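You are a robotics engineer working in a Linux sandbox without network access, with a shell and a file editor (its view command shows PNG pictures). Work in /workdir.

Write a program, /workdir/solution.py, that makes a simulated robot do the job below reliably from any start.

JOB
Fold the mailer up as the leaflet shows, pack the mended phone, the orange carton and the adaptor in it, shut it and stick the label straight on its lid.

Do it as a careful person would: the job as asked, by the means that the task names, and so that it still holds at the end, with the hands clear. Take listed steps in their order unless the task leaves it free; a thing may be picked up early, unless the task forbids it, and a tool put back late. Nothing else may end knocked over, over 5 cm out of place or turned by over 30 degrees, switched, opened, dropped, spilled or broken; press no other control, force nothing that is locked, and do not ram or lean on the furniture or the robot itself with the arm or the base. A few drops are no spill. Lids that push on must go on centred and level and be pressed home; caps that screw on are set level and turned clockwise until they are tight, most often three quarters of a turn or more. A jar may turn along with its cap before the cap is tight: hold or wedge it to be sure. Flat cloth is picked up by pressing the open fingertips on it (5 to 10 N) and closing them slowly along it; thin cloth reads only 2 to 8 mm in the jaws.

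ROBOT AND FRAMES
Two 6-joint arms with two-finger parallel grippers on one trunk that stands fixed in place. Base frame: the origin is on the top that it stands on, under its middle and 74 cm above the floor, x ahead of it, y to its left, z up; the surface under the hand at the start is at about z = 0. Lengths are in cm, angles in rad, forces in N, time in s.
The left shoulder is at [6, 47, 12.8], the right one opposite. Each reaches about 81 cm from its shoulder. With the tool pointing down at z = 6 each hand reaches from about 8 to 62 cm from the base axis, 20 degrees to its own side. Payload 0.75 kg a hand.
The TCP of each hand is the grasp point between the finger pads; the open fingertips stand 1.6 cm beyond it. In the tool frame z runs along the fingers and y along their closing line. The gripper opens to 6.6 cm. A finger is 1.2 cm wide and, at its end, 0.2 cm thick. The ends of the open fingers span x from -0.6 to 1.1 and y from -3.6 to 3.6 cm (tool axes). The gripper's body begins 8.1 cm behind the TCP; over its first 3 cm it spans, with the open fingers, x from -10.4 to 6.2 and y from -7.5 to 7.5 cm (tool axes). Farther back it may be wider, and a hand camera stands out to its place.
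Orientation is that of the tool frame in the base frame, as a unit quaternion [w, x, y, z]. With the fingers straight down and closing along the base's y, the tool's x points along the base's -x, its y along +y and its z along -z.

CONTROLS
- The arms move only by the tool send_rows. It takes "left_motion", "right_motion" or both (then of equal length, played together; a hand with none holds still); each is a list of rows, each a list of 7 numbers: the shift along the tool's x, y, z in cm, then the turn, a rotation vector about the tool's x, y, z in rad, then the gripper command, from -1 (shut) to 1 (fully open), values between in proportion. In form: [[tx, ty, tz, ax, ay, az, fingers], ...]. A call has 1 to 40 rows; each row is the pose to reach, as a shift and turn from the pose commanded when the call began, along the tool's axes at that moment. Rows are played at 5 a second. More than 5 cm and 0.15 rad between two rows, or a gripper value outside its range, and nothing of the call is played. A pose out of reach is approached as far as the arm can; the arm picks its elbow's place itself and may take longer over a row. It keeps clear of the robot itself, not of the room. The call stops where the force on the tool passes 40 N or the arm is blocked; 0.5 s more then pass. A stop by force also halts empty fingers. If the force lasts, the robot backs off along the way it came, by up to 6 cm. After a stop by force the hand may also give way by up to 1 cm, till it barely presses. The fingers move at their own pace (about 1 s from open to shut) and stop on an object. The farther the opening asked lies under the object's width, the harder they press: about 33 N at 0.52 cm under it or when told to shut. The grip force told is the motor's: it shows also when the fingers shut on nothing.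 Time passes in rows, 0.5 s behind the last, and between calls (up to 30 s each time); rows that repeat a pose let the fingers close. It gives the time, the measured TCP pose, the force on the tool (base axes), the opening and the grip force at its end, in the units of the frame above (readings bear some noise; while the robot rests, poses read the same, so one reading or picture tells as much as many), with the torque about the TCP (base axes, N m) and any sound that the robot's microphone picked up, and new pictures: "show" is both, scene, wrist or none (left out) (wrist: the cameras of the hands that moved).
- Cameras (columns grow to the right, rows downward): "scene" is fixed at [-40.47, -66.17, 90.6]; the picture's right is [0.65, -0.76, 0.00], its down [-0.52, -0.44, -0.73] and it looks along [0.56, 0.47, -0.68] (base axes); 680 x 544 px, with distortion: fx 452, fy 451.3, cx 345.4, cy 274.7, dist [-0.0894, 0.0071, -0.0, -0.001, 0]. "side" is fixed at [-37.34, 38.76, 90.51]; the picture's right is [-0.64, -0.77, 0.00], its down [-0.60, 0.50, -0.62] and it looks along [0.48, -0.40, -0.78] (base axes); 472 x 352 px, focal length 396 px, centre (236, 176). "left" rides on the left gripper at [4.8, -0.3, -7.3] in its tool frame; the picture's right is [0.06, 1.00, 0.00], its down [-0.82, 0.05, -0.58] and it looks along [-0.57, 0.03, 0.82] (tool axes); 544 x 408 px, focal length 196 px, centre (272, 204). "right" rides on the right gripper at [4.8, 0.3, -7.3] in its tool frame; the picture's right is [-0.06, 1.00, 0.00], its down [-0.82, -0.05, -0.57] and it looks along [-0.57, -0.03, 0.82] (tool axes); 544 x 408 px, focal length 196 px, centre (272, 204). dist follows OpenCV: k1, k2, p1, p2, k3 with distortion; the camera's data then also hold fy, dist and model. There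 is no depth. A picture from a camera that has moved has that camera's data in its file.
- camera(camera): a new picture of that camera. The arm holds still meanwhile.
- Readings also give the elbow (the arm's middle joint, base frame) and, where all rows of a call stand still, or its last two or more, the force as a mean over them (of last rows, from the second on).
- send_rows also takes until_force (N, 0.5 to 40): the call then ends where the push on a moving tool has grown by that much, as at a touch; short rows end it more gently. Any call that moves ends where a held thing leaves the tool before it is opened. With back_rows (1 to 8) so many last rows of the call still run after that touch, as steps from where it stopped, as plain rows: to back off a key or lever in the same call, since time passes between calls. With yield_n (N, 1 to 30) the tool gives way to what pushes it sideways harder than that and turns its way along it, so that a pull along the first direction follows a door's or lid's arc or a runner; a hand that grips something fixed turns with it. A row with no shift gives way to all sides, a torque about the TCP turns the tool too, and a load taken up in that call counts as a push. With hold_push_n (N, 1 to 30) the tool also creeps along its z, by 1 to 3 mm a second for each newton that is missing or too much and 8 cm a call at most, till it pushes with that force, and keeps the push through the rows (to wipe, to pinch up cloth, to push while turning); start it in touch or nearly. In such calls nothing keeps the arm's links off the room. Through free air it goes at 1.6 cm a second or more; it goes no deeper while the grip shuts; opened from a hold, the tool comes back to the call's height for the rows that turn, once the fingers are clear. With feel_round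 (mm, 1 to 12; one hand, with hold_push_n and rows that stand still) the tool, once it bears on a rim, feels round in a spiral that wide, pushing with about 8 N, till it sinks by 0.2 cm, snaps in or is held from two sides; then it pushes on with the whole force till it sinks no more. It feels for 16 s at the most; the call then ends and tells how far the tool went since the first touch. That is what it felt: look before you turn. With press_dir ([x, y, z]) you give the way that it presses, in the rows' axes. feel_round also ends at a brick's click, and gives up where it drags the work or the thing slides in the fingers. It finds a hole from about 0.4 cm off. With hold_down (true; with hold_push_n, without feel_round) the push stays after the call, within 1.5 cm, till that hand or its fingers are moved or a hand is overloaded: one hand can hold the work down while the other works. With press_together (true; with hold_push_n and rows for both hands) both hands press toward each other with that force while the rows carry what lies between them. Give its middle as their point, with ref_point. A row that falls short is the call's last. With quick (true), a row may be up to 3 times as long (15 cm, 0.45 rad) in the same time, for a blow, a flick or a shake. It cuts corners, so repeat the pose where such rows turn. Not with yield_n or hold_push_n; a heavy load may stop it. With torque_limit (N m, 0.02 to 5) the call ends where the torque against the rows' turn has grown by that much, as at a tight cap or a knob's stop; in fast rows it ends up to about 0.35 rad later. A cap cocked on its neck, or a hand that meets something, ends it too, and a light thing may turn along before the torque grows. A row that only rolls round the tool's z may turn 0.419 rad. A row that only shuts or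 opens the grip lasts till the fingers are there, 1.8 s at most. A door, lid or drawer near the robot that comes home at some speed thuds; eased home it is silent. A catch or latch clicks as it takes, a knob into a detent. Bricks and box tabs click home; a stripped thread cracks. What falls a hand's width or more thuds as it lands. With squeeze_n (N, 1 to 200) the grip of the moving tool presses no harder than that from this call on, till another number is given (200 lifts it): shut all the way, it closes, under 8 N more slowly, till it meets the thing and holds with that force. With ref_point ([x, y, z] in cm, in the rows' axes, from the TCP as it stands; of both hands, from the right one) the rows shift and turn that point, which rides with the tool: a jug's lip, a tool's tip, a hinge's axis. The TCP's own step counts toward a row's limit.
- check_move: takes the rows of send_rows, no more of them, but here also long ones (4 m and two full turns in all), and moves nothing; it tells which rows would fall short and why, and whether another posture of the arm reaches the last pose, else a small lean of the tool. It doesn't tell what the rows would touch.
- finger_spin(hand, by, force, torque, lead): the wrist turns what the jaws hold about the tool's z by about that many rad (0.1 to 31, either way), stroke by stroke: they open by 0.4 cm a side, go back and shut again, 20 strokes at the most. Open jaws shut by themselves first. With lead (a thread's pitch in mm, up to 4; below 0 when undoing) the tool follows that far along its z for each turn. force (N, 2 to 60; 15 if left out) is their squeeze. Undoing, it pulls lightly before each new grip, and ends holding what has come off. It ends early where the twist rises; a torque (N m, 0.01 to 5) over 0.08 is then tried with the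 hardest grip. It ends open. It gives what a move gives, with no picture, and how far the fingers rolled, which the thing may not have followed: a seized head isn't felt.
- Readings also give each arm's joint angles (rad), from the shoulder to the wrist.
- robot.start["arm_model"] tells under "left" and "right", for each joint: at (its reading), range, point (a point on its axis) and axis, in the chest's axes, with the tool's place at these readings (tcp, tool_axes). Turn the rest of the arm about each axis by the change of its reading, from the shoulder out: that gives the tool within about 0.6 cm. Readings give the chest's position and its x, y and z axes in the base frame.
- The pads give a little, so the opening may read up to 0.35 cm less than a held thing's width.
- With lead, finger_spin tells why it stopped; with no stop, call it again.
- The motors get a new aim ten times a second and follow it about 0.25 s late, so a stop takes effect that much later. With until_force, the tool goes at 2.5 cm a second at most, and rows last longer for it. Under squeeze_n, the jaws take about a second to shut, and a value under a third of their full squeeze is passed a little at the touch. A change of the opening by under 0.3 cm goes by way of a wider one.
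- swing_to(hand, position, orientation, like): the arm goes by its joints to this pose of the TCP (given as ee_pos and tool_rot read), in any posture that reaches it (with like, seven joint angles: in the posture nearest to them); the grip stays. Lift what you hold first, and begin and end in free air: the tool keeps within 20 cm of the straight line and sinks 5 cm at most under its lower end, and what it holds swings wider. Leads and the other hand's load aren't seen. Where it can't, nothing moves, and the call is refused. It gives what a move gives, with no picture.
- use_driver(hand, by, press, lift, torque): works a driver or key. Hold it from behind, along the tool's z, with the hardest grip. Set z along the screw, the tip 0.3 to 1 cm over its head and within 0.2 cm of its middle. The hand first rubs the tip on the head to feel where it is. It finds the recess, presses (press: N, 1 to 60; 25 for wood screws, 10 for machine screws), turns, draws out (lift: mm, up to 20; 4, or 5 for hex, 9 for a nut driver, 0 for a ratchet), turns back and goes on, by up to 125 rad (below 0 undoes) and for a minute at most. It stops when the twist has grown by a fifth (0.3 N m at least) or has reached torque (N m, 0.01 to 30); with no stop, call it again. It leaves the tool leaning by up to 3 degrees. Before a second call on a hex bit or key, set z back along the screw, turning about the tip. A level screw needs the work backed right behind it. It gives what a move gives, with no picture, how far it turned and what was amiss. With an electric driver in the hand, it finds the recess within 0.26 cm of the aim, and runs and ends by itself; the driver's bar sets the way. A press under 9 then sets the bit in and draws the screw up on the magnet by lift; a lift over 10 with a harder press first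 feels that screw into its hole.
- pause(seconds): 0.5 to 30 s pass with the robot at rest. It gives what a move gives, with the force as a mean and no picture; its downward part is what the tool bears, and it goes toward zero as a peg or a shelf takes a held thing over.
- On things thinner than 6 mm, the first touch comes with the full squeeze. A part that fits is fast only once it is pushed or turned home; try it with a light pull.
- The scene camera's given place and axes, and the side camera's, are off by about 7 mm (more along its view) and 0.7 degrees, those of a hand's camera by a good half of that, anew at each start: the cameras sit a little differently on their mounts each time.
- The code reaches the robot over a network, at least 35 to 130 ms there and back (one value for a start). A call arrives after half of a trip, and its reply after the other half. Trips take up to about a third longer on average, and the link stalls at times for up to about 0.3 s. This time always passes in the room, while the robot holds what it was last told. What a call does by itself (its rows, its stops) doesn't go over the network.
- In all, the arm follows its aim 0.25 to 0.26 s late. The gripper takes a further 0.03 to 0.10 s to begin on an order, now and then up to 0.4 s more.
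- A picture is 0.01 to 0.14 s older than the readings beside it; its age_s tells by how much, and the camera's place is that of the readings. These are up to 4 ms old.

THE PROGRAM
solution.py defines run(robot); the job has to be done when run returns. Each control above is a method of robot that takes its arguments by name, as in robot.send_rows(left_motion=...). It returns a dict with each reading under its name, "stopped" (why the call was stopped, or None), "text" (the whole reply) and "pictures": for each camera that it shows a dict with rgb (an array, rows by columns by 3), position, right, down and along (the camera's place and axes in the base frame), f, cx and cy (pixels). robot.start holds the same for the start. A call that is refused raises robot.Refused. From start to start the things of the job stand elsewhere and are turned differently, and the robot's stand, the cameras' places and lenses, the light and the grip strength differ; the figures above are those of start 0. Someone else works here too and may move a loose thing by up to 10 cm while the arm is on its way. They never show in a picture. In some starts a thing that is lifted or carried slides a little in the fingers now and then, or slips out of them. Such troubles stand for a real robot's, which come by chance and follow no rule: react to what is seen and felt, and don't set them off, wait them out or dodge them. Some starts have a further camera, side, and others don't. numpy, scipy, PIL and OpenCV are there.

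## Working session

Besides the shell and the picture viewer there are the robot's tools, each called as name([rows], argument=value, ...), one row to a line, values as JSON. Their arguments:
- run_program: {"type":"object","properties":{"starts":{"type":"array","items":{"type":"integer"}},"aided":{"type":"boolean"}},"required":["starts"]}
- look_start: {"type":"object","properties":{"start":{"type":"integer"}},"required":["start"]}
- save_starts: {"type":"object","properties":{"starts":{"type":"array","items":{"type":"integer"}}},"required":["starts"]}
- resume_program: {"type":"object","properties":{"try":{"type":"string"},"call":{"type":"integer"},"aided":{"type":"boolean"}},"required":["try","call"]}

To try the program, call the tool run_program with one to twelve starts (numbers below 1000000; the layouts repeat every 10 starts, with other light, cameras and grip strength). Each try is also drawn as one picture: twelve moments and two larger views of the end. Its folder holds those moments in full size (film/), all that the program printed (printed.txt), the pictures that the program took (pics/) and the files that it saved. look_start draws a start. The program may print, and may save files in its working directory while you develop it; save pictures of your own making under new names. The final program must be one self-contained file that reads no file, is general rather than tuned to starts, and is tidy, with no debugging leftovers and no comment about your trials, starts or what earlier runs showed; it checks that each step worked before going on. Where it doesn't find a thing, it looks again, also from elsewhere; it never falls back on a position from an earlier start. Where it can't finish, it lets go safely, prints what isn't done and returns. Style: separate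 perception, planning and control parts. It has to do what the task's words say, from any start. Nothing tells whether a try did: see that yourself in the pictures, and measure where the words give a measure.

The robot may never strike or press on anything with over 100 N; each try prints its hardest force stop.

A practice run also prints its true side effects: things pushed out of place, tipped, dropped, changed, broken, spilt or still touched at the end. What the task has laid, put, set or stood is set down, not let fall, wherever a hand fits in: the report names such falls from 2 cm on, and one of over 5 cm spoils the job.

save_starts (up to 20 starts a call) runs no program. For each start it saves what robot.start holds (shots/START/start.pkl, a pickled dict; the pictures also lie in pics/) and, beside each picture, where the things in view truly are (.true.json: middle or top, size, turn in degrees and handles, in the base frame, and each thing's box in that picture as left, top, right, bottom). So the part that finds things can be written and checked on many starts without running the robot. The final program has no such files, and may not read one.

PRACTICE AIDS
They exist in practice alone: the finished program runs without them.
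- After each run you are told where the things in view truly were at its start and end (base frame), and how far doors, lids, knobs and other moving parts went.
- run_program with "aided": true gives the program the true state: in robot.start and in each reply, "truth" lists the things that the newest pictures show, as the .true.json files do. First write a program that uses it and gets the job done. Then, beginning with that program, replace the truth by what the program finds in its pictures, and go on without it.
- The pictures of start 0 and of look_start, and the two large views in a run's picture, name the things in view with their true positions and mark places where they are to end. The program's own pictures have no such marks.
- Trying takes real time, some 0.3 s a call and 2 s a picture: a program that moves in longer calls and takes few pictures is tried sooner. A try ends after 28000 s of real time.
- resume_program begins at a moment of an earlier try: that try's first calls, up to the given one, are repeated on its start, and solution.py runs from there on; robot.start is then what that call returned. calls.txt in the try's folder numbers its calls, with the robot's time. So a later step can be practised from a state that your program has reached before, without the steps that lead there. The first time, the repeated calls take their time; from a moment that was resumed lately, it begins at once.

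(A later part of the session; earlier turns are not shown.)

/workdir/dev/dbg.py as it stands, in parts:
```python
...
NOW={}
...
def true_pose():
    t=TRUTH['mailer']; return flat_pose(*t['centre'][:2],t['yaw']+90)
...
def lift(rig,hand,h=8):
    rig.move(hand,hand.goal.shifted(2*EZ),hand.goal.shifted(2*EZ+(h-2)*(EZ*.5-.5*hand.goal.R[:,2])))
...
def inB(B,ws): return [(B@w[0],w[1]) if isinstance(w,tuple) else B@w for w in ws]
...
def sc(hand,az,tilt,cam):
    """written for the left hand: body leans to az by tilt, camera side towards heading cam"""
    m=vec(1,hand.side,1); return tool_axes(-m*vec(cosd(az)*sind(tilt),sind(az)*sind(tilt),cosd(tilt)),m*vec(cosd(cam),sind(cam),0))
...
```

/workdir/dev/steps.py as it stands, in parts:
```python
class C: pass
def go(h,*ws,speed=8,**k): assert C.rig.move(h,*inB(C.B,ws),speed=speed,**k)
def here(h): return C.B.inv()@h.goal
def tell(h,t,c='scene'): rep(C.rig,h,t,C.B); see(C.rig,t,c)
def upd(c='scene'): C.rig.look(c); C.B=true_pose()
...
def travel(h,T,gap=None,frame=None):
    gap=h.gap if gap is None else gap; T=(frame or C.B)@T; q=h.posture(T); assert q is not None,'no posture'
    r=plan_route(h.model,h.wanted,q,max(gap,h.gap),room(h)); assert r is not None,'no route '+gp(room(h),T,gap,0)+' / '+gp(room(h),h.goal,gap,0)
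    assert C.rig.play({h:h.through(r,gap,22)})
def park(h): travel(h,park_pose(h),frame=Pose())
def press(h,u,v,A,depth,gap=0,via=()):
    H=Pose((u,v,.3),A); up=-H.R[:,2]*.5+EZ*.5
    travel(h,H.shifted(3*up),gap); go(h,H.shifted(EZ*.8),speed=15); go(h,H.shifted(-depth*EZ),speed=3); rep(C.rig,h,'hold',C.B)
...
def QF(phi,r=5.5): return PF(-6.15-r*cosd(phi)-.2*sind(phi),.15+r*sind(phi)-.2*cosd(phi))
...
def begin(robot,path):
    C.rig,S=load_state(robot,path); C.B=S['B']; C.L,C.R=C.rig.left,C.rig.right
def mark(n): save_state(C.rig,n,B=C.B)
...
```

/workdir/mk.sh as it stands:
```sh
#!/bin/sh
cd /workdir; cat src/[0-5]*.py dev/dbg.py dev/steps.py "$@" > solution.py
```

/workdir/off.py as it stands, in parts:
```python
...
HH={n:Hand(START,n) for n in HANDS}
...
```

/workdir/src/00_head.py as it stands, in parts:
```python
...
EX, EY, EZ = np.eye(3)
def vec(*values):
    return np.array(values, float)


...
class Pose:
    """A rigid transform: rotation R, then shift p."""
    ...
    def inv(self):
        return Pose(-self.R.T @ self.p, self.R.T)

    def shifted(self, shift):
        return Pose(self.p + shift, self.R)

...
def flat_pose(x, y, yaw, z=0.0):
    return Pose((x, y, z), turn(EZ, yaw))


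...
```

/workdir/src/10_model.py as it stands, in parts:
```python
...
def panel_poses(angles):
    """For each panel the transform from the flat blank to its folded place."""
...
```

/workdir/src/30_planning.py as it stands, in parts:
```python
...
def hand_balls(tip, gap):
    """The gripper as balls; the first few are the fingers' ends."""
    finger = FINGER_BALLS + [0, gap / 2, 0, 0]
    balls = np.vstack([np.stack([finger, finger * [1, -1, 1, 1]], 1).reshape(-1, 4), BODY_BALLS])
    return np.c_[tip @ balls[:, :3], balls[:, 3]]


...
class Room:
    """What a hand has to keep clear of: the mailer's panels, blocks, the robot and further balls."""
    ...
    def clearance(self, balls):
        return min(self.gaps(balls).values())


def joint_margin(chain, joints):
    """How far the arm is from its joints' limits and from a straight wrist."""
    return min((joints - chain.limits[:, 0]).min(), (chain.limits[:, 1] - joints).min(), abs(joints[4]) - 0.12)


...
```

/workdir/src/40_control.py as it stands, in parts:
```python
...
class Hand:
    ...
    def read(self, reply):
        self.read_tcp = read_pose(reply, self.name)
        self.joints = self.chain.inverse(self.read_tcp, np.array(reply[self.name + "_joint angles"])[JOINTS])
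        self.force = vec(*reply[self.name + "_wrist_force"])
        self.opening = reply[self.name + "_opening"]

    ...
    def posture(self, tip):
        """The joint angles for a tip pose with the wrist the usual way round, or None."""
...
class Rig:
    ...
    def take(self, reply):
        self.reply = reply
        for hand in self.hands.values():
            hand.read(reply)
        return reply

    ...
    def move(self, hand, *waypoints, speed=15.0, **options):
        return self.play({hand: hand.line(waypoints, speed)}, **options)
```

resume_program(try="042_start2", call=75, aided=true)

```text
start 2: the program crashed; ended at 155 s after 12 calls; force stops 1, the hardest at 40 N; side effects: send box front is still touched; picture: runs/046_start2/film.png
truly, at the start (base frame, cm): mailer middle [19.9, -4.8, 0.2], turned -102.0 degrees; mended phone middle [6.2, 21.9, 0.8], turned -108.0 degrees; mailer inside top [20.3, -4.9, 0.3], turned -102.0 degrees; orange carton middle [6.2, 33.3, 0.8], turned -110.0 degrees; adaptor middle [27.7, 23.9, 1.1], turned -108.0 degrees; label middle [24.0, -46.6, 7.5], turned -78.0 degrees; mailer lid middle [38.7, -8.9, 0.2], turned to -0.0 degrees (shut 90.0, open 0.0); mailer back wall middle [29.4, -6.9, 0.2], turned to -0.0 degrees (shut 90.0, open 0.0); mailer right lid wing middle [36.2, -20.5, 0.2], turned to 0.0 degrees (shut 90.0, open 0.0); mailer right back ear middle [26.6, -19.3, 0.2], turned to 0.0 degrees (shut 90.0, open 0.0); mailer tuck flap middle [47.7, -10.9, 0.2], turned to -0.0 degrees (shut 90.0, open 0.0); mailer left lid wing middle [41.3, 2.6, 0.2], turned to 0.0 degrees (shut 90.0, open 0.0); mailer left inner wall middle [24.6, 16.3, 0.2], turned to 0.0 degrees (shut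 90.0, open 0.0); mailer right outer wall middle [17.0, -18.4, 0.2], turned to 0.0 degrees (shut 90.0, open 0.0); mailer left back ear middle [32.0, 5.6, 0.2], turned to 0.0 degrees (shut 90.0, open 0.0); mailer left wall top middle [23.7, 12.5, 0.2], turned to 0.0 degrees (shut 90.0, open 0.0)
truly, at the end (base frame, cm): mailer middle [26.3, -7.2, 0.2], turned -93.0 degrees; mended phone middle [6.2, 21.9, 0.8], turned -108.0 degrees; orange carton middle [6.2, 33.3, 0.8], turned -110.0 degrees; adaptor middle [27.7, 23.9, 1.1], turned -108.0 degrees; label middle [24.0, -46.6, 7.5], turned -78.0 degrees; mailer front wall middle [22.8, -7.0, 2.5], turned to 138.1 degrees (shut 90.0, open 0.0); mailer right front ear middle [21.8, -19.7, 2.7], turned to -6.3 degrees (shut 90.0, open 0.0); mailer lid middle [37.7, -7.8, 12.1], turned to 0.3 degrees (shut 90.0, open 0.0); mailer back wall middle [33.9, -7.6, 3.4], turned to 66.1 degrees (shut 90.0, open 0.0); mailer right outer wall middle [25.5, -21.1, 0.2], turned to 0.0 degrees (shut 90.0, open 0.0); mailer left lid wing middle [38.0, 4.0, 12.3], turned to 7.9 degrees (shut 90.0, open 0.0); mailer left back ear middle [34.5, 5.1, 3.3], turned to -1.1 degrees (shut 90.0, open 0.0); mailer right back ear middle [33.2, -20.3, 3.3], turned to -1.1 degrees (shut 90.0, open 0.0); mailer left front ear middle [23.2, 5.7, 2.7], turned to -6.3 degrees (shut 90.0, open 0.0); mailer right wall top middle [25.3, -25.0, 0.2], turned to 0.0 degrees (shut 90.0, open 0.0); mailer left outer wall middle [27.0, 6.7, 0.2], turned to 0.0 degrees (shut 90.0, open 0.0)
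truly, parts that move: mailer lid turns from 90 (shut) to 0 (open) degrees: -0 at the start, -0 to 0.4 on the way, 0.3 at the end; mailer back wall turns from 90 (shut) to 0 (open) degrees: -0 at the start, -0 to 68 on the way, 66.1 at the end; mailer right lid wing turns from 90 (shut) to 0 (open) degrees: 0 at the start, 0 to 0 on the way, 0 at the end; mailer right back ear turns from 90 (shut) to 0 (open) degrees: 0 at the start, -1.1 to 0 on the way, -1.1 at the end; mailer tuck flap turns from 90 (shut) to 0 (open) degrees: -0 at the start, -0 to -0 on the way, -0 at the end; mailer left lid wing turns from 90 (shut) to 0 (open) degrees: 0 at the start, 0 to 8 on the way, 7.9 at the end; mailer left inner wall turns from 90 (shut) to 0 (open) degrees: 0 at the start, 0 to 0 on the way, 0 at the end; mailer right outer wall turns from 90 (shut) to 0 (open) degrees: 0 at the start, 0 to 0.4 on the way, 0 at the end
hold l goal [ 3.   0.  -0.7] err [ 0.14 -0.23  0.79] [-0.9 -0.   0.1] F [-2.1  6.  12.5] w 0.0
STATE a call 86 clock 152.7 real 31
   >> call 87 stopped in row 4 (right hand): the force on the tool passed its limit at 40 N (the readings are from after the stop); the commanded pose is now the measured one
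Traceback (most recent call last):
  File "solution.py", line 1067, in run
    go(R,*[QF(a,4.8) for a in np.linspace(135,165,4)]); tell(R,'top','right')
    ~~^^^^^^^^^^^^^^^^^^^^^^^^^^^^^^^^^^^^^^^^^^^^^^^^
  File "solution.py", line 969, in go
    def go(h,*ws,speed=8,**k): assert C.rig.move(h,*inB(C.B,ws),speed=speed,**k)
                                      ~~~~~~~~~~^^^^^^^^^^^^^^^^^^^^^^^^^^^^^^^^
AssertionError
```

```bash
cd /workdir && cat > dev/e30.py <<'EOF'
def run(robot):
    begin(robot,'046_start2/state_a.pkl'); L,R=C.L,C.R
    for t in (0,10,30,60):
        go(R,*[QF(a,5.7) for a in np.linspace(135,156,4)]); tell(R,'top','right')
        for k in range(t//10): C.rig.take(C.rig.robot.pause(seconds=10))
        if t: tell(R,'top','right')
        go(R,*[QF(a) for a in np.linspace(150,62,6)],speed=12); tell(R,f'rest {t}','right'); C.B=true_pose()
        if t<60: go(R,*[QF(a) for a in np.linspace(62,135,6)],speed=12)
    mark('b')
EOF
./mk.sh dev/e30.py
```

```text
(no output)
```

resume_program(try="046_start2", call=86, aided=true)

```text
start 2: the program ran to its end; ended at 279 s after 32 calls; force stops 0; side effects: none; picture: runs/047_start2/film.png
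truly, at the start (base frame, cm): mailer middle [19.9, -4.8, 0.2], turned -102.0 degrees; mended phone middle [6.2, 21.9, 0.8], turned -108.0 degrees; mailer inside top [20.3, -4.9, 0.3], turned -102.0 degrees; orange carton middle [6.2, 33.3, 0.8], turned -110.0 degrees; adaptor middle [27.7, 23.9, 1.1], turned -108.0 degrees; label middle [24.0, -46.6, 7.5], turned -78.0 degrees; mailer lid middle [38.7, -8.9, 0.2], turned to -0.0 degrees (shut 90.0, open 0.0); mailer back wall middle [29.4, -6.9, 0.2], turned to -0.0 degrees (shut 90.0, open 0.0); mailer right lid wing middle [36.2, -20.5, 0.2], turned to 0.0 degrees (shut 90.0, open 0.0); mailer right back ear middle [26.6, -19.3, 0.2], turned to 0.0 degrees (shut 90.0, open 0.0); mailer tuck flap middle [47.7, -10.9, 0.2], turned to -0.0 degrees (shut 90.0, open 0.0); mailer left lid wing middle [41.3, 2.6, 0.2], turned to 0.0 degrees (shut 90.0, open 0.0); mailer left inner wall middle [24.6, 16.3, 0.2], turned to 0.0 degrees (shut 90.0, open 0.0); mailer right outer wall middle [17.0, -18.4, 0.2], turned to 0.0 degrees (shut 90.0, open 0.0); mailer left back ear middle [32.0, 5.6, 0.2], turned to 0.0 degrees (shut 90.0, open 0.0); mailer left wall top middle [23.7, 12.5, 0.2], turned to 0.0 degrees (shut 90.0, open 0.0)
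truly, at the end (base frame, cm): mailer middle [42.9, -3.9, 0.2], turned -72.0 degrees; mended phone middle [6.2, 21.9, 0.8], turned -108.0 degrees; mailer inside top [43.3, -3.8, 0.3], turned -72.0 degrees; orange carton middle [6.2, 33.3, 0.8], turned -110.0 degrees; adaptor middle [27.7, 23.9, 1.1], turned -108.0 degrees; label middle [24.0, -46.6, 7.5], turned -78.0 degrees; mailer front wall middle [36.1, -6.1, 3.5], turned to 74.4 degrees (shut 90.0, open 0.0); mailer left front ear middle [32.2, 6.0, 3.4], turned to -0.6 degrees (shut 90.0, open 0.0); mailer right front ear middle [40.0, -18.3, 3.4], turned to -0.6 degrees (shut 90.0, open 0.0); mailer left outer wall middle [38.6, 9.3, 0.2], turned to 0.0 degrees (shut 90.0, open 0.0); mailer right outer wall middle [47.1, -17.2, 0.2], turned to 0.0 degrees (shut 90.0, open 0.0); mailer left wall top middle [37.5, 13.0, 0.2], turned to -0.0 degrees (shut 90.0, open 0.0); mailer right wall top middle [48.3, -20.9, 0.2], turned to 0.0 degrees (shut 90.0, open 0.0); mailer back wall middle [50.5, -1.5, 3.2], turned to 58.5 degrees (shut 90.0, open 0.0); mailer left back ear middle [46.6, 10.6, 3.0], turned to -1.0 degrees (shut 90.0, open 0.0); mailer left inner wall middle [36.3, 16.6, 0.2], turned to -0.0 degrees (shut 90.0, open 0.0)
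truly, parts that move: mailer lid turns from 90 (shut) to 0 (open) degrees: -0 at the start, -0 to 0.4 on the way, -0 at the end; mailer back wall turns from 90 (shut) to 0 (open) degrees: -0 at the start, -0 to 68 on the way, 58.5 at the end; mailer right lid wing turns from 90 (shut) to 0 (open) degrees: 0 at the start, 0 to 0 on the way, 0 at the end; mailer right back ear turns from 90 (shut) to 0 (open) degrees: 0 at the start, -1.1 to 0 on the way, -1 at the end; mailer tuck flap turns from 90 (shut) to 0 (open) degrees: -0 at the start, -0.1 to -0 on the way, -0.1 at the end; mailer left lid wing turns from 90 (shut) to 0 (open) degrees: 0 at the start, 0 to 8 on the way, 7.9 at the end; mailer left inner wall turns from 90 (shut) to 0 (open) degrees: 0 at the start, 0 to 0 on the way, -0 at the end; mailer right outer wall turns from 90 (shut) to 0 (open) degrees: 0 at the start, 0 to 0.4 on the way, 0 at the end
top r goal [ 0.2  -6.    3.51] err [-0.3   0.34  0.79] [ 0.4 -0.6  0.9] F [-5.5 -2.4 18.7] w 2.87
  == top back=65 backearR=-1 wingL=8 backearL=-1 front=140 frontearL=-4 frontearR=-4 | mailer [26.8, -7.4, 0.2] -1.0 tilt 0
rest 0 r goal [-7.68 -6.    5.77] err [0.06 0.11 0.05] [ 0.2  0.1 -0.2] F [0.9 1.5 3. ] w 2.96
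  == rest 0 back=64 backearR=-1? wingL=8 backearL=-1 front=71 | mailer [27.5, -7.4, 0.2] 1.0 tilt 0
top r goal [ 0.2  -6.    3.51] err [-0.35  0.23  0.13] [0.2 0.2 0.6] F [-1.3  2.2  5.1] w 2.96
  == top back=62 backearR=-1 wingL=8? backearL=-1 front=89 | mailer [32.7, -6.4, 0.2] 1.0 tilt 0
top r goal [ 0.2  -6.    3.51] err [-0.29  0.1  -0.08] [-0.1  0.2  0.5] F [-1.5 -0.3  3.4] w 2.96
  == top back=62 backearR=-1 wingL=8? backearL=-1 front=87 | mailer [32.8, -6.3, 0.2] 1.0 tilt 0
rest 10 r goal [-7.68 -6.    5.77] err [-0.07 -0.03  0.2 ] [0.3 0.  0. ] F [0.7 1.4 2.5] w 2.96
  == rest 10 back=62 backearR=-1? wingL=8 backearL=-1 front=74 | mailer [32.8, -6.4, 0.2] 1.0 tilt 0
top r goal [ 0.2  -6.    3.51] err [-0.27  0.43  0.21] [ 0.2 -0.1  1. ] F [-7.4 -8.4  2.4] w 2.96
  == top back=60 backearR=-1 wingL=8? backearL=-1? front=81 | mailer [37.7, -5.6, 0.2] 9.0 tilt 0
top r goal [ 0.2  -6.    3.51] err [-0.07  0.63  0.15] [ 0.3 -0.1  0.9] F [-2.7 -1.8  1.4] w 2.96
  == top back=60 backearR=-1 wingL=8? backearL=-1? front=81 | mailer [37.9, -5.5, 0.2] 9.0 tilt 0
rest 30 r goal [-7.68 -6.    5.77] err [ 0.02  0.09 -0.04] [0.1 0.1 0.1] F [1.  2.3 2.5] w 2.96
  == rest 30 back=60 backearR=-1? wingL=8? backearL=-1 front=74 | mailer [37.9, -5.5, 0.2] 9.0 tilt 0
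top r goal [ 0.2  -6.    3.51] err [-0.11  0.68  0.96] [ 1.1 -0.7  0.5] F [-12.4 -11.7  10.4] w 2.96
  == top back=58 backearR=-1 wingL=8? backearL=-1? front=84 | mailer [42.7, -4.0, 0.2] 17.0 tilt 0
top r goal [ 0.2  -6.    3.51] err [0.08 0.7  0.69] [ 0.5 -0.7  1. ] F [-7.5 -7.4  6.8] w 2.96
  == top back=58 backearR=-1 wingL=8? backearL=-1? front=83 | mailer [42.8, -3.9, 0.2] 18.0 tilt 0
rest 60 r goal [-7.68 -6.    5.77] err [0.14 0.09 0.13] [ 0.1 -0.3  0.1] F [ 6.6 10.2 -3.6] w 2.96
  == rest 60 back=58 backearR=-1? wingL=8? backearL=-1 front=74 | mailer [42.9, -3.9, 0.2] 18.0 tilt 0
STATE b call 118 clock 278.6 real 271
```

```bash
cd /workdir && cat >> dev/steps.py <<'EOF'
def s_earback(h,which,top=-85):
    side='L' if h.side>0 else 'R'; name=which+'ear'+side; su=1 if which=='back' else -1; wall=NOW[which][0]
    def T(a,r=4.2,hh=3):
        P=panel_poses({which:wall,name:a})[name]
        return Pose(P@vec(su*(6.15+hh),h.side*(10+r),.65),sc(h,np.interp(a,[-90,20],[100,50]),30,170))
    travel(h,T(20).shifted(EZ*.5),0)
    go(h,*[T(a) for a in np.linspace(20,top,7)]); tell(h,'earback',h.name)
    go(h,*[T(a) for a in np.linspace(top,-15,4)]); go(h,here(h).shifted(-5*here(h).R[:,2])); tell(h,'rest',h.name)
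EOF
cat > dev/e31.py <<'EOF'
def run(robot):
    begin(robot,'043_start2/state_b.pkl'); L,R=C.L,C.R
    s_earback(L,'front'); lift(C.rig,R,5); park(R); upd()
    press(L,1,3,sc(L,90,35,90),.8,6.4); upd()
    s_earback(R,'front'); upd(); mark('a')
    travel(R,*QF(60)); go(R,*[QF(a) for a in np.linspace(60,120,5)]); tell(R,'mid','right')
    go(L,here(L).shifted(vec(0,0,2)),here(L).shifted(vec(1,6,10)),speed=15); mark('b')
    for top in (140,150,160,170,180):
        ok=C.rig.move(R,*inB(C.B,[QF(a,5.7) for a in (top-10,top)]),speed=6); tell(R,f'top {top}','right')
        if not ok: break
    go(R,*[QF(a) for a in np.linspace(150,62,6)],speed=12); tell(R,'rest'); mark('c')
EOF
./mk.sh dev/e31.py
```

```text
(no output)
```

resume_program(try="043_start2", call=97, aided=true)

```text
start 2: the program ran to its end; ended at 210 s after 36 calls; force stops 0; side effects: none; picture: runs/048_start2/film.png
truly, at the start (base frame, cm): mailer middle [19.9, -4.8, 0.2], turned -102.0 degrees; mended phone middle [6.2, 21.9, 0.8], turned -108.0 degrees; mailer inside top [20.3, -4.9, 0.3], turned -102.0 degrees; orange carton middle [6.2, 33.3, 0.8], turned -110.0 degrees; adaptor middle [27.7, 23.9, 1.1], turned -108.0 degrees; label middle [24.0, -46.6, 7.5], turned -78.0 degrees; mailer lid middle [38.7, -8.9, 0.2], turned to -0.0 degrees (shut 90.0, open 0.0); mailer back wall middle [29.4, -6.9, 0.2], turned to -0.0 degrees (shut 90.0, open 0.0); mailer right lid wing middle [36.2, -20.5, 0.2], turned to 0.0 degrees (shut 90.0, open 0.0); mailer right back ear middle [26.6, -19.3, 0.2], turned to 0.0 degrees (shut 90.0, open 0.0); mailer tuck flap middle [47.7, -10.9, 0.2], turned to -0.0 degrees (shut 90.0, open 0.0); mailer left lid wing middle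 [41.3, 2.6, 0.2], turned to 0.0 degrees (shut 90.0, open 0.0); mailer left inner wall middle [24.6, 16.3, 0.2], turned to 0.0 degrees (shut 90.0, open 0.0); mailer right outer wall middle [17.0, -18.4, 0.2], turned to 0.0 degrees (shut 90.0, open 0.0); mailer left back ear middle [32.0, 5.6, 0.2], turned to 0.0 degrees (shut 90.0, open 0.0); mailer left wall top middle [23.7, 12.5, 0.2], turned to 0.0 degrees (shut 90.0, open 0.0)
truly, at the end (base frame, cm): mailer middle [26.6, -7.2, 0.2], turned -90.0 degrees; mended phone middle [6.2, 21.9, 0.8], turned -108.0 degrees; mailer inside top [27.0, -7.2, 0.3], turned -90.0 degrees; orange carton middle [6.2, 33.3, 0.8], turned -110.0 degrees; adaptor middle [27.7, 23.9, 1.1], turned -108.0 degrees; label middle [24.0, -46.6, 7.5], turned -78.0 degrees; mailer front wall middle [17.3, -7.3, 1.6], turned to 24.2 degrees (shut 90.0, open 0.0); mailer right front ear middle [17.4, -20.0, 1.5], turned to -1.2 degrees (shut 90.0, open 0.0); mailer left lid wing middle [38.1, 4.7, 12.1], turned to 7.9 degrees (shut 90.0, open 0.0); mailer left back ear middle [34.3, 5.6, 3.2], turned to -1.0 degrees (shut 90.0, open 0.0); mailer left outer wall middle [26.6, 6.7, 0.2], turned to 0.0 degrees (shut 90.0, open 0.0); mailer left wall top middle [26.6, 10.6, 0.2], turned to 0.0 degrees (shut 90.0, open 0.0); mailer back wall middle [34.3, -7.2, 3.4], turned to 64.0 degrees (shut 90.0, open 0.0); mailer right outer wall middle [26.7, -21.1, 0.2], turned to 0.1 degrees (shut 90.0, open 0.0); mailer lid middle [38.5, -7.2, 11.9], turned to 0.3 degrees (shut 90.0, open 0.0); mailer left front ear middle [17.3, 5.5, 1.6], turned to 0.0 degrees (shut 90.0, open 0.0)
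truly, parts that move: mailer lid turns from 90 (shut) to 0 (open) degrees: -0 at the start, -0 to 0.4 on the way, 0.3 at the end; mailer back wall turns from 90 (shut) to 0 (open) degrees: -0 at the start, -0 to 68 on the way, 64 at the end; mailer right lid wing turns from 90 (shut) to 0 (open) degrees: 0 at the start, 0 to 0.1 on the way, 0.1 at the end; mailer right back ear turns from 90 (shut) to 0 (open) degrees: 0 at the start, -1.1 to 0 on the way, -1 at the end; mailer tuck flap turns from 90 (shut) to 0 (open) degrees: -0 at the start, -0.1 to -0 on the way, -0.1 at the end; mailer left lid wing turns from 90 (shut) to 0 (open) degrees: 0 at the start, 0 to 8 on the way, 7.9 at the end; mailer left inner wall turns from 90 (shut) to 0 (open) degrees: 0 at the start, 0 to 0 on the way, 0 at the end; mailer right outer wall turns from 90 (shut) to 0 (open) degrees: 0 at the start, 0 to 0.4 on the way, 0.1 at the end
l goal [-10.91  10.86   2.03] err [ 0.25 -0.22  0.16] [-0.4  0.4  0.7] F [-0.6 10.1  3.4] w 0.0
  == earback back=64 backearR=-1 wingL=8? backearL=-1? front=23 frontearL=-2 | mailer [26.7, -7.2, 0.2] 1.0 tilt 0
rest l goal [-6.46 16.47  7.24] err [ 0.22 -0.18  0.13] [-0.2 -0.1  0. ] F [-0.3 -2.1 -7.6] w 0.0
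  == rest back=64 backearR=-1 wingL=8? backearL=-1? front=48 frontearL=-2 | mailer [26.7, -7.2, 0.2] 1.0 tilt 0
hold l goal [ 1.   3.  -0.5] err [ 0.25 -0.25  0.98] [-1.  -0.4  0.2] F [-0.1  4.5 14.5] w 6.38
earback r goal [-11.24 -10.86  -0.37] err [0.9  0.11 0.63] [ 1.  -0.4 -1.4] F [ -0.4 -19.5  11.2] w 0.0
  == earback back=64 backearR=-1? wingL=8? backearL=-1 | mailer [26.6, -7.2, 0.2] 0.0 tilt 0
rest r goal [ -7.58 -16.47   6.31] err [0.1  0.08 0.08] [ 0.2 -0.1 -0.1] F [-1.7  0.9 -8.1] w 0.0
  == rest back=64 backearR=-1? wingL=8? backearL=-1 front=24 frontearR=-1 | mailer [26.6, -7.2, 0.2] 0.0 tilt 0
STATE a call 117 clock 194.8 real 108
mid r goal [-2.34 -6.    5.87] err [-0.03  0.13  0.14] [-0.  -0.   0.2] F [-2.2 -8.9  1.8] w 3.0
  == mid back=64 backearR=-1 wingL=8? backearL=-1 front=24 frontearR=-1 | mailer [26.6, -7.2, 0.2] 0.0 tilt 0
STATE b call 121 clock 202.4 real 122
top 140 r goal [-0.68 -6.    4.83] err [-0.01  0.07  0.15] [ 0.1 -0.  -0.1] F [0.5 2.5 5.1] w 3.0
  == top 140 back=64 backearR=-1 wingL=8 backearL=-1 front=24 frontearR=-1 | mailer [26.6, -7.2, 0.2] 0.0 tilt 0
top 150 r goal [-0.08 -6.    4.03] err [ 0.01 -0.04  0.18] [ 0. -0. -0.] F [-0.3  1.6  4.4] w 3.0
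  == top 150 back=64 backearR=-1 wingL=8 backearL=-1 front=24 frontearR=-1 | mailer [26.6, -7.2, 0.2] 0.0 tilt 0
top 160 r goal [ 0.37 -6.    3.15] err [0.07 0.02 0.05] [ 0. -0. -0.] F [0.5 2.5 5.7] w 3.0
  == top 160 back=64 backearR=-1 wingL=8 backearL=-1 front=24 frontearR=-1 | mailer [26.6, -7.2, 0.2] 0.0 tilt 0
top 170 r goal [ 0.66 -6.    2.2 ] err [-0.03  0.08  0.14] [ 0.2  0.  -0. ] F [-0.9  2.6  5.3] w 3.0
  == top 170 back=64 backearR=-1 wingL=8 backearL=-1 front=24 frontearR=-1 | mailer [26.6, -7.2, 0.2] 0.0 tilt 0
top 180 r goal [ 0.78 -6.    1.21] err [0.01 0.15 0.23] [ 0.2 -0.   0. ] F [-0.9  2.4  4.5] w 3.0
  == top 180 back=64 backearR=-1 wingL=8 backearL=-1 front=24 frontearR=-1 | mailer [26.6, -7.2, 0.2] 0.0 tilt 0
rest r goal [-7.68 -6.    5.77] err [0.01 0.02 0.18] [ 0.3 -0.1  0. ] F [1.  1.7 2.7] w 3.0
  == rest back=64 backearR=-1? wingL=8 backearL=-1 front=24 frontearR=-1 | mailer [26.6, -7.2, 0.2] 0.0 tilt 0
STATE c call 133 clock 209.8 real 138
```

```bash
cd /workdir && grep -l "pause" runs/0*/calls.txt; for r in 029 030 031 032; do echo == $r; grep "==" runs/${r}_*/printed.txt | cut -c1-130 | head -24; done; cat dev/e20.py dev/e21.py
```

```text
runs/011_start4/calls.txt
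runs/028_start2/calls.txt
runs/029_start2/calls.txt
runs/030_start2/calls.txt
runs/031_start2/calls.txt
runs/032_start2/calls.txt
runs/047_start2/calls.txt
== 029
  == free back=10 front=64 | mailer [25.3, -7.7, 0.2] 0.0 tilt 0
  == top 130 lid=-1? back=10 front=128 | mailer [25.3, -7.7, 0.2] 0.0 tilt 0
  == rest lid=-1 back=10 front=72 | mailer [25.3, -7.7, 0.2] 0.0 tilt 0
  == top 145 lid=-1? back=10 front=140 frontearL=-8 frontearR=-8 | mailer [25.3, -7.7, 0.2] 0.0 tilt 0
  == rest lid=-1 back=10 front=87 | mailer [25.3, -7.7, 0.2] 0.0 tilt 0
  == later lid=-1 back=10 front=86 | mailer [25.4, -7.8, 0.2] 0.0 tilt 0
== 030
== 031
== 032
  == top 135 back=9 front=125 | mailer [25.3, -7.5, 0.2] -1.0 tilt 0
  == rest back=9 front=63 | mailer [25.3, -7.5, 0.2] -1.0 tilt 0
  == top 150 back=9 front=140 frontearL=-8 frontearR=-8 | mailer [25.3, -7.5, 0.2] -1.0 tilt 0
  == rest back=9 front=71 | mailer [25.3, -7.5, 0.2] -1.0 tilt 0
  == top 162 back=9 front=147 frontearL=-26 frontearR=-26 | mailer [25.3, -7.5, 0.2] -1.0 tilt 0
  == rest back=9 front=78 frontearL=-15 frontearR=-15 | mailer [25.4, -7.5, 0.2] -1.0 tilt 0
  == top 175 back=9 front=151 frontearL=-46 frontearR=-46 | mailer [25.4, -7.5, 0.2] -1.0 tilt 0
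  == rest back=10 front=84 frontearL=-24 frontearR=-24 | mailer [25.5, -7.5, 0.2] -1.0 tilt 0
  == later back=10 front=84 frontearL=-24 frontearR=-24 | mailer [25.5, -7.5, 0.2] -1.0 tilt 0
def run(robot):
    rig,S=load_state(robot,'029_start2/state_b.pkl'); B=true_pose(); L,R=rig.left,rig.right
    gap=3; A=stance(180,35,-90); F=Pose((0,-np.sign(A[:,1]@-EX)*gap/2,0))
    def P(u,z): return B@Pose((u,-7,z),A)@F
    def Q(phi,r=5.5): return P(-6.15-r*cosd(phi),.15+r*sind(phi))
    def tell(t): rig.look('left'); print(t,NOW['front'][0],NOW['frontearR'][0],(B.inv()@R.tip).minus(B.inv()@R.goal)[:3])
    for a in(76,70,62,55): rig.move(R,Q(a),speed=5); tell(a)
    for top,dwell in((140,0),(140,30),(158,0)):
        rig.move(R,*[Q(a) for a in np.linspace(55,top,7)],speed=8)
        if dwell: rig.take(rig.robot.pause(seconds=dwell))
        tell('top')
        rig.move(R,*[Q(a) for a in np.linspace(top,55,7)],speed=8); tell('rest')
    rig.take(rig.robot.pause(seconds=30)); tell('later')
    save_state(rig,'b',B=B)
def run(robot):
    rig,S=load_state(robot,'027_start2/state_b.pkl'); B=S['B']; L,R=rig.left,rig.right
    gap=3; A=stance(180,35,-90); F=Pose((0,-np.sign(A[:,1]@-EX)*gap/2,0))
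    def P(u,z): return B@Pose((u,-6,z),A)@F
    def Q(phi,r=5.5): return P(-6.15-r*cosd(phi),.15+r*sind(phi))
    def tell(t,n='front',c='left'): rig.look(c); print(t,NOW[n][0],rig.reply['clock'],round(time.time()-T0),end=' | ')
    rig.move(R,(P(-15,4),gap),P(-14.5,.7),P(-12.3,.7),speed=10)
    lift(rig,L,6); hold(rig,L,B,.8,1,st(L,50,35,-50),1.6); now=5
    for top,dwell in((117,0),(117,1),(117,1),(117,2),(117,2),(137,0),(137,1),(137,1)):
        rig.move(R,*[Q(a) for a in np.linspace(now,top,7)],speed=10)
        for k in range(dwell): rig.take(rig.robot.pause(seconds=30))
        tell('top'); now=55
        rig.move(R,*[Q(a) for a in np.linspace(top,now,5)],speed=10); tell('rest'); print()
    for k in range(4): rig.take(rig.robot.pause(seconds=30)); tell('later')
    save_state(rig,'a',B=B)
```

```bash
cd /workdir && cat runs/030_start2/printed.txt | cut -c1-200| head -30; cat runs/031_start2/printed.txt | cut -c1-200 | head -30; cat runs/029_start2/printed.txt | cut -c1-200
```

```text
76 81.7 -0.5 [0.09 0.14 0.33]
70 75.8 -0.5 [0.08 0.12 0.12]
62 73.5 -0.5 [ 0.06 -0.02 -0.09]
55 73.5 -0.5 [0.12 0.01 0.04]
top 136.7 -3.0 [-0.43  0.26  0.27]
rest 75.4 -1.0 [-0.    0.02  0.05]
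top 139.2 -8.6 [-0.19  0.24  0.1 ]
rest 81.6 -0.7 [-0.    0.08  0.05]
top 147.2 -25.3 [-0.71  0.29  0.94]
rest 81.9 -16.3 [0.03 0.07 0.05]
later 80.2 -16.3 [-0.01 -0.29 -0.24]
STATE b call 149 clock 317.3 real 154
hold l goal [ 0.8  1.  -1.3] err [ 0.08 -0.29  1.57] [-1.3  0.7  0.4] F [ 0.5  6.9 19.7] w 0.0
top 109.3 138.8 12 | rest 55.8 140.5 16 | 
top 110.8 173.1 54 | rest 64.8 174.8 57 | 
top 112.2 207.6 90 | rest 65.7 209.3 93 | 
top 110.6 272.6 151 | rest 65.7 274.2 154 | 
top 110.1 337.5 218 | rest 65.7 339.2 222 | 
top 129.8 341.3 226 | rest 69.7 342.9 229 | 
top 131.2 375.6 271 | rest 77.7 377.3 274 | 
top 131.5 410.0 313 | rest 75.2 411.7 316 | 
later 73.7 442.4 347 | later 73.4 473.0 380 | later 73.3 503.7 414 | later 73.3 534.3 444 | STATE a call 130 clock 534.3 real 444
  == free back=10 front=64 | mailer [25.3, -7.7, 0.2] 0.0 tilt 0
hold l goal [ 1.   3.  -1.1] err [ 0.15 -0.14  1.39] [-1.1  0.5  0.4] F [ 0.5  7.1 19.7] w 0.0
top r goal [-1.39 -7.    5.22] err [-0.36  0.23  0.13] [ 0.1 -0.1  0.5] F [-3.1  1.5  6.9] w 3.0
  == top 130 lid=-1? back=10 front=128 | mailer [25.3, -7.7, 0.2] 0.0 tilt 0
  == rest lid=-1 back=10 front=72 | mailer [25.3, -7.7, 0.2] 0.0 tilt 0
top r goal [-0.42 -7.    4.17] err [-0.51  0.21  0.4 ] [ 0.1 -0.3  0.8] F [-6.1 -0.1 12.2] w 2.96
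  == top 145 lid=-1? back=10 front=140 frontearL=-8 frontearR=-8 | mailer [25.3, -7.7, 0.2] 0.0 tilt 0
  == rest lid=-1 back=10 front=87 | mailer [25.3, -7.7, 0.2] 0.0 tilt 0
  == later lid=-1 back=10 front=86 | mailer [25.4, -7.8, 0.2] 0.0 tilt 0
STATE b call 126 clock 237.5 real 122
```

```bash
cd /workdir && cat runs/032_start2/printed.txt | cut -c1-200; cat dev/e22.py
```

```text
hold l goal [ 2.5  2.  -1.3] err [ 0.13 -0.27  1.63] [-1.2  0.5  0.2] F [-0.1  7.3 19.8] w 0.0
top 135 r goal [-1.17 -5.    5.04] err [-0.59  0.41  0.31] [ 0.7 -0.1  1.3] F [-2.9  3.9  7.1] w 2.98
  == top 135 back=9 front=125 | mailer [25.3, -7.5, 0.2] -1.0 tilt 0
rest r goal [-7.43 -5.    5.91] err [-0.16 -0.07  0.09] [0.2 0.  0.2] F [ 0.5 -0.6  2.1] w 2.98
  == rest back=9 front=63 | mailer [25.3, -7.5, 0.2] -1.0 tilt 0

top 150 r goal [-0.26 -5.    3.93] err [-0.5   0.23  0.49] [ 0.2 -0.3  0.7] F [-4.9 -2.3 15.2] w 2.93
  == top 150 back=9 front=140 frontearL=-8 frontearR=-8 | mailer [25.3, -7.5, 0.2] -1.0 tilt 0
rest r goal [-7.43 -5.    5.91] err [ 0.01 -0.04  0.05] [0.2 0.  0.2] F [0.9 0.6 3. ] w 2.98
  == rest back=9 front=71 | mailer [25.3, -7.5, 0.2] -1.0 tilt 0

top 162 r goal [ 0.25 -5.    2.9 ] err [-0.57  0.22  0.93] [ 0.2 -0.5  1.6] F [ -8.6 -10.2  24.2] w 2.87
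  == top 162 back=9 front=147 frontearL=-26 frontearR=-26 | mailer [25.3, -7.5, 0.2] -1.0 tilt 0
rest r goal [-7.43 -5.    5.91] err [0.07 0.14 0.03] [ 0.3 -0.  -0.1] F [1.1 1.7 3.8] w 2.98
  == rest back=9 front=78 frontearL=-15 frontearR=-15 | mailer [25.4, -7.5, 0.2] -1.0 tilt 0

   >> call 95 stopped in row 13 (right hand): the force on the tool passed its limit at 40 N (the readings are from after the stop); the commanded pose is now the measured one
top 175 r goal [ 0.02 -4.69  3.63] err [0. 0. 0.] [0. 0. 0.] F [-0.6  0.3  3. ] w 3.06
  == top 175 back=9 front=151 frontearL=-46 frontearR=-46 | mailer [25.4, -7.5, 0.2] -1.0 tilt 0
rest r goal [-7.43 -5.    5.91] err [0.15 0.39 0.51] [ 1.2  0.  -0.3] F [0.9 1.4 2.8] w 2.96
  == rest back=10 front=84 frontearL=-24 frontearR=-24 | mailer [25.5, -7.5, 0.2] -1.0 tilt 0

later r goal [-7.43 -5.    5.91] err [0.07 0.1  0.19] [ 0.5 -0.1 -0.5] F [ 0.7 -2.   0.6] w 2.96
  == later back=10 front=84 frontearL=-24 frontearR=-24 | mailer [25.5, -7.5, 0.2] -1.0 tilt 0
STATE a call 100 clock 187.4 real 71
def run(robot):
    rig,S=load_state(robot,'027_start2/state_b.pkl'); B=S['B']; L,R=rig.left,rig.right
    gap=3; A=stance(180,35,-90); F=Pose((0,-np.sign(A[:,1]@-EX)*gap/2,0))
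    def P(u,z): return B@Pose((u,-5,z),A)@F
    def Q(phi,r=5.5): return P(-6.15-r*cosd(phi)-.2*sind(phi),.15+r*sind(phi)-.2*cosd(phi))
    def tell(t): rep(rig,R,t,B); see(rig,t,'left')
    rig.move(R,(P(-15,4),gap),P(-14.5,.7),P(-12.3,.7),speed=10)
    lift(rig,L,6); hold(rig,L,B,2.5,2,st(L,60,35,-60),1.6); now=5
    for top in (135,150,162,175):
        rig.move(R,*[Q(a) for a in np.linspace(now,top,7)],speed=8)
        tell(f'top {top}'); now=65
        rig.move(R,*[Q(a) for a in np.linspace(top,now,5)],speed=10); tell('rest'); print()
    rig.take(rig.robot.pause(seconds=30)); tell('later')
    save_state(rig,'a',B=B)
```

```bash
cd /workdir && cat >> dev/steps.py <<'EOF'
def s_kick(h,which,top=-112):
    side='L' if h.side>0 else 'R'; name=which+'ear'+side; su=1 if which=='back' else -1; wall=NOW[which][0]
    tilt,hh=(48,3.8) if which=='back' else (20,4.2)
    G=panel_poses({which:90})[which].inv()@Pose((su*6.15,h.side*13.6,.15+hh),sc(h,90,tilt,90))
    def T(w,a,back=0): return panel_poses({which:w,name:a})[name]@G@Pose((0,0,-back))
    a0=NOW[name][0]
    travel(h,T(wall,a0,5),3); go(h,T(wall,a0)); go(h,(T(wall,a0),0),T(wall,a0),T(wall,a0)); tell(h,'pinched',h.name)
    go(h,T(92,a0),*[T(92,a) for a in np.linspace(a0,top,8)],speed=10); tell(h,'twisted',h.name)
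    go(h,*[T(90,a) for a in np.linspace(top,-60,4)],(T(90,-60),3),T(88,-60,5),speed=10); tell(h,'rest',h.name)
EOF
cat > dev/e31.py <<'EOF'
def run(robot):
    begin(robot,'043_start2/state_b.pkl'); L,R=C.L,C.R
    lift(C.rig,R,5); park(R)
    press(L,0,2,sc(L,90,35,90),.8,6.4); upd()
    s_kick(R,'front'); upd(); mark('a')
    s_kick(R,'back'); upd(); mark('b')
EOF
./mk.sh dev/e31.py
```

```text
(no output)
```

resume_program(try="043_start2", call=97, aided=true)

```text
start 2: the program crashed; ended at 204 s after 19 calls; force stops 0; side effects: send box is still touched; send box right back ear is still touched; picture: runs/049_start2/film.png
truly, at the start (base frame, cm): mailer middle [19.9, -4.8, 0.2], turned -102.0 degrees; mended phone middle [6.2, 21.9, 0.8], turned -108.0 degrees; mailer inside top [20.3, -4.9, 0.3], turned -102.0 degrees; orange carton middle [6.2, 33.3, 0.8], turned -110.0 degrees; adaptor middle [27.7, 23.9, 1.1], turned -108.0 degrees; label middle [24.0, -46.6, 7.5], turned -78.0 degrees; mailer lid middle [38.7, -8.9, 0.2], turned to -0.0 degrees (shut 90.0, open 0.0); mailer back wall middle [29.4, -6.9, 0.2], turned to -0.0 degrees (shut 90.0, open 0.0); mailer right lid wing middle [36.2, -20.5, 0.2], turned to 0.0 degrees (shut 90.0, open 0.0); mailer right back ear middle [26.6, -19.3, 0.2], turned to 0.0 degrees (shut 90.0, open 0.0); mailer tuck flap middle [47.7, -10.9, 0.2], turned to -0.0 degrees (shut 90.0, open 0.0); mailer left lid wing middle [41.3, 2.6, 0.2], turned to 0.0 degrees (shut 90.0, open 0.0); mailer left inner wall middle [24.6, 16.3, 0.2], turned to 0.0 degrees (shut 90.0, open 0.0); mailer right outer wall middle [17.0, -18.4, 0.2], turned to 0.0 degrees (shut 90.0, open 0.0); mailer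 left back ear middle [32.0, 5.6, 0.2], turned to 0.0 degrees (shut 90.0, open 0.0); mailer left wall top middle [23.7, 12.5, 0.2], turned to 0.0 degrees (shut 90.0, open 0.0)
truly, at the end (base frame, cm): mailer middle [27.2, -7.4, 0.2], turned -89.0 degrees; mended phone middle [6.2, 21.9, 0.8], turned -108.0 degrees; mailer inside top [27.6, -7.4, 0.3], turned -89.0 degrees; orange carton middle [6.2, 33.3, 0.8], turned -110.0 degrees; adaptor middle [27.7, 23.9, 1.1], turned -108.0 degrees; label middle [24.0, -46.6, 7.5], turned -78.0 degrees; mailer right back ear middle [35.2, -19.9, 3.2], turned to -1.4 degrees (shut 90.0, open 0.0); mailer back wall middle [34.9, -7.2, 3.3], turned to 63.5 degrees (shut 90.0, open 0.0); mailer front wall middle [20.6, -7.5, 3.7], turned to 84.0 degrees (shut 90.0, open 0.0); mailer right lid wing middle [39.4, -18.9, 11.9], turned to 0.1 degrees (shut 90.0, open 0.0); mailer right outer wall middle [27.5, -21.3, 0.2], turned to 0.0 degrees (shut 90.0, open 0.0); mailer right wall top middle [27.6, -25.2, 0.2], turned to 0.2 degrees (shut 90.0, open 0.0); mailer left outer wall middle [26.8, 6.5, 0.2], turned to 0.6 degrees (shut 90.0, open 0.0); mailer right inner wall middle [27.7, -29.0, 0.2], turned to 0.2 degrees (shut 90.0, open 0.0); mailer left back ear middle [34.6, 5.6, 3.2], turned to -1.0 degrees (shut 90.0, open 0.0); mailer left front ear middle [20.3, 5.2, 3.6], turned to -0.4 degrees (shut 90.0, open 0.0)
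truly, parts that move: mailer lid turns from 90 (shut) to 0 (open) degrees: -0 at the start, -0 to 0.3 on the way, 0.3 at the end; mailer back wall turns from 90 (shut) to 0 (open) degrees: -0 at the start, -0 to 64.4 on the way, 63.5 at the end; mailer right lid wing turns from 90 (shut) to 0 (open) degrees: 0 at the start, 0 to 0.1 on the way, 0.1 at the end; mailer right back ear turns from 90 (shut) to 0 (open) degrees: 0 at the start, -1.4 to 0 on the way, -1.4 at the end; mailer tuck flap turns from 90 (shut) to 0 (open) degrees: -0 at the start, -0.1 to -0 on the way, -0.1 at the end; mailer left lid wing turns from 90 (shut) to 0 (open) degrees: 0 at the start, 0 to 7.9 on the way, 7.9 at the end; mailer left inner wall turns from 90 (shut) to 0 (open) degrees: 0 at the start, 0 to 0 on the way, 0 at the end; mailer right outer wall turns from 90 (shut) to 0 (open) degrees: 0 at the start, 0 to 0 on the way, 0 at the end
hold l goal [-0.   2.  -0.5] err [ 0.22 -0.27  0.97] [-1.  -0.2  0. ] F [-1.2  6.1 15.5] w 6.38
pinched r goal [ -7.23 -13.6    4.21] err [ 0.02 -0.06  0.11] [-0.2 -0.2  0.1] F [-1.1 -1.4  7. ] w 0.21
  == pinched back=64 backearR=-1? wingL=8? backearL=-1 front=77 frontearR=1 | mailer [26.9, -7.4, 0.2] 0.0 tilt 0
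twisted r goal [-9.34 -8.65  4.46] err [-0.17 -0.09 -0.18] [-0.1  0.1 -0.2] F [ -2.4 -11.3  -4.3] w 0.21
  == twisted back=64 backearR=-1? wingL=8? backearL=-1 front=86 frontearR=-114 | mailer [27.2, -7.4, 0.3] 2.0 tilt 1
rest r goal [-11.06 -12.66   8.88] err [0.13 0.04 0.23] [ 0.3 -0.1 -0. ] F [ 1.3  0.  -6. ] w 3.0
  == rest back=64 backearR=-1? wingL=8? backearL=-1 front=84 frontearR=-62 | mailer [27.2, -7.4, 0.2] 1.0 tilt 0
STATE a call 112 clock 195.9 real 54
pinched r goal [  7.87 -13.6    3.54] err [-0.01  0.11 -0.13] [ 0.2 -0.1 -0.1] F [-0.8 -0.3  4.7] w 0.21
  == pinched back=64 backearR=-1 wingL=8? backearL=-1 front=84 frontearR=-62? | mailer [27.2, -7.4, 0.2] 1.0 tilt 0
Traceback (most recent call last):
  File "solution.py", line 1081, in run
    s_kick(R,'back'); upd(); mark('b')
    ~~~~~~^^^^^^^^^^
  File "solution.py", line 1074, in s_kick
    go(h,T(92,a0),*[T(92,a) for a in np.linspace(a0,top,8)],speed=10); tell(h,'twisted',h.name)
    ~~^^^^^^^^^^^^^^^^^^^^^^^^^^^^^^^^^^^^^^^^^^^^^^^^^^^^^^^^^^^^^^^
  File "solution.py", line 969, in go
    def go(h,*ws,speed=8,**k): assert C.rig.move(h,*inB(C.B,ws),speed=speed,**k)
                                      ~~~~~~~~~~^^^^^^^^^^^^^^^^^^^^^^^^^^^^^^^^
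  File "solution.py", line 828, in move
    return self.play({hand: hand.line(waypoints, speed)}, **options)
                            ~~~~~~~~~^^^^^^^^^^^^^^^^^^
  File "solution.py", line 733, in line
    joints = self.solve(pose.nudged(delta * k / count), joints)
  File "solution.py", line 721, in solve
    raise Failed(f"the {self.name} hand cannot reach {tip.p.round(1)} (joints {joints.round(2)})")
<run_path>.Failed: the right hand cannot reach [ 36.7 -15.9   4.1] (joints [ 0.69  1.01  0.7   0.26  2.18 -2.77])
```

```bash
cd /workdir && cat > t1.py <<'EOF'
exec(open('off.py').read())
h=HH['right']
for x in (19,22,27):
  B=flat_pose(x,-6,0)
  for tilt in (30,36,42,48):
    for cam in (90,-90):
      G=panel_poses({'back':90})['back'].inv()@Pose((6.15,-13.8,3.9),sc(h,90,tilt,cam))
      out=[]
      for w,a in ((60,0),(90,0),(90,-40),(90,-80),(90,-110)):
        ang={'back':w,'backearR':a,'front':84}
        T=B@panel_poses(ang)['backearR']@G; q=h.posture(T)
        r=Room({},B,ang,without=['backearR'])
        out.append(('  --  ' if q is None else f'{joint_margin(h.chain,q):.2f}')+f'/{r.clearance(hand_balls(T,0)[4:]):.1f}')
      print(x,tilt,cam,*out)
EOF
python3 t1.py
```

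```text
19 30 90 0.98/0.2 0.47/0.2 0.92/0.8 0.66/1.2 0.35/0.6
19 30 -90 0.98/-1.3 0.47/-1.3 0.92/1.3 0.78/2.7 0.57/2.5
19 36 90 0.95/1.0 0.47/1.0 0.93/1.8 0.62/2.9 0.34/2.2
19 36 -90 0.94/-1.3 0.47/-1.3 0.97/2.1 0.70/3.9 0.46/3.4
19 42 90 0.89/1.4 0.51/1.4 0.83/2.7 0.59/4.1 0.34/3.6
19 42 -90 0.88/-0.3 0.51/-0.3 0.96/2.7 0.62/4.1 0.35/3.6
19 48 90 0.83/2.0 0.55/2.0 0.74/3.5 0.53/4.3 0.24/3.8
19 48 -90 0.82/0.9 0.54/0.9 0.92/3.4 0.53/4.3 0.24/3.8
22 30 90 0.91/0.2 0.52/0.2 0.97/0.8 0.64/1.2 0.32/0.6
22 30 -90 0.91/-1.3 0.51/-1.3 0.97/1.3 0.72/2.7 0.51/2.5
22 36 90 0.92/1.0 0.52/1.0 0.93/1.8 0.61/2.9 0.32/2.2
22 36 -90 0.92/-1.3 0.52/-1.3 0.94/2.1 0.64/3.9 0.39/3.4
22 42 90 0.92/1.4 0.55/1.4 0.84/2.7 0.55/4.1 0.27/3.6
22 42 -90 0.92/-0.3 0.55/-0.3 0.90/2.7 0.55/4.1 0.27/3.6
22 48 90 0.92/2.0 0.62/2.0 0.76/3.5 0.46/4.3 0.16/3.8
22 48 -90 0.91/0.9 0.62/0.9 0.85/3.4 0.46/4.3 0.15/3.8
27 30 90 0.80/0.2 0.59/0.2 0.86/0.8 0.60/1.2 0.29/0.6
27 30 -90 0.80/-1.3 0.59/-1.3 0.85/1.3 0.59/2.7 0.38/2.5
27 36 90 0.81/1.0 0.59/1.0 0.83/1.8 0.52/2.9 0.25/2.2
27 36 -90 0.81/-1.3 0.59/-1.3 0.82/2.1 0.51/3.9 0.24/3.4
27 42 90 0.81/1.4 0.62/1.4 0.79/2.7 0.42/4.1 0.10/3.6
27 42 -90 0.81/-0.3 0.62/-0.3 0.78/2.7 0.42/4.1 0.09/3.6
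27 48 90 0.81/2.0 0.68/2.0 0.75/3.5 0.33/2.6   --  /3.5
27 48 -90 0.81/0.9 0.68/0.9 0.74/3.4 0.32/2.6   --  /3.5
```

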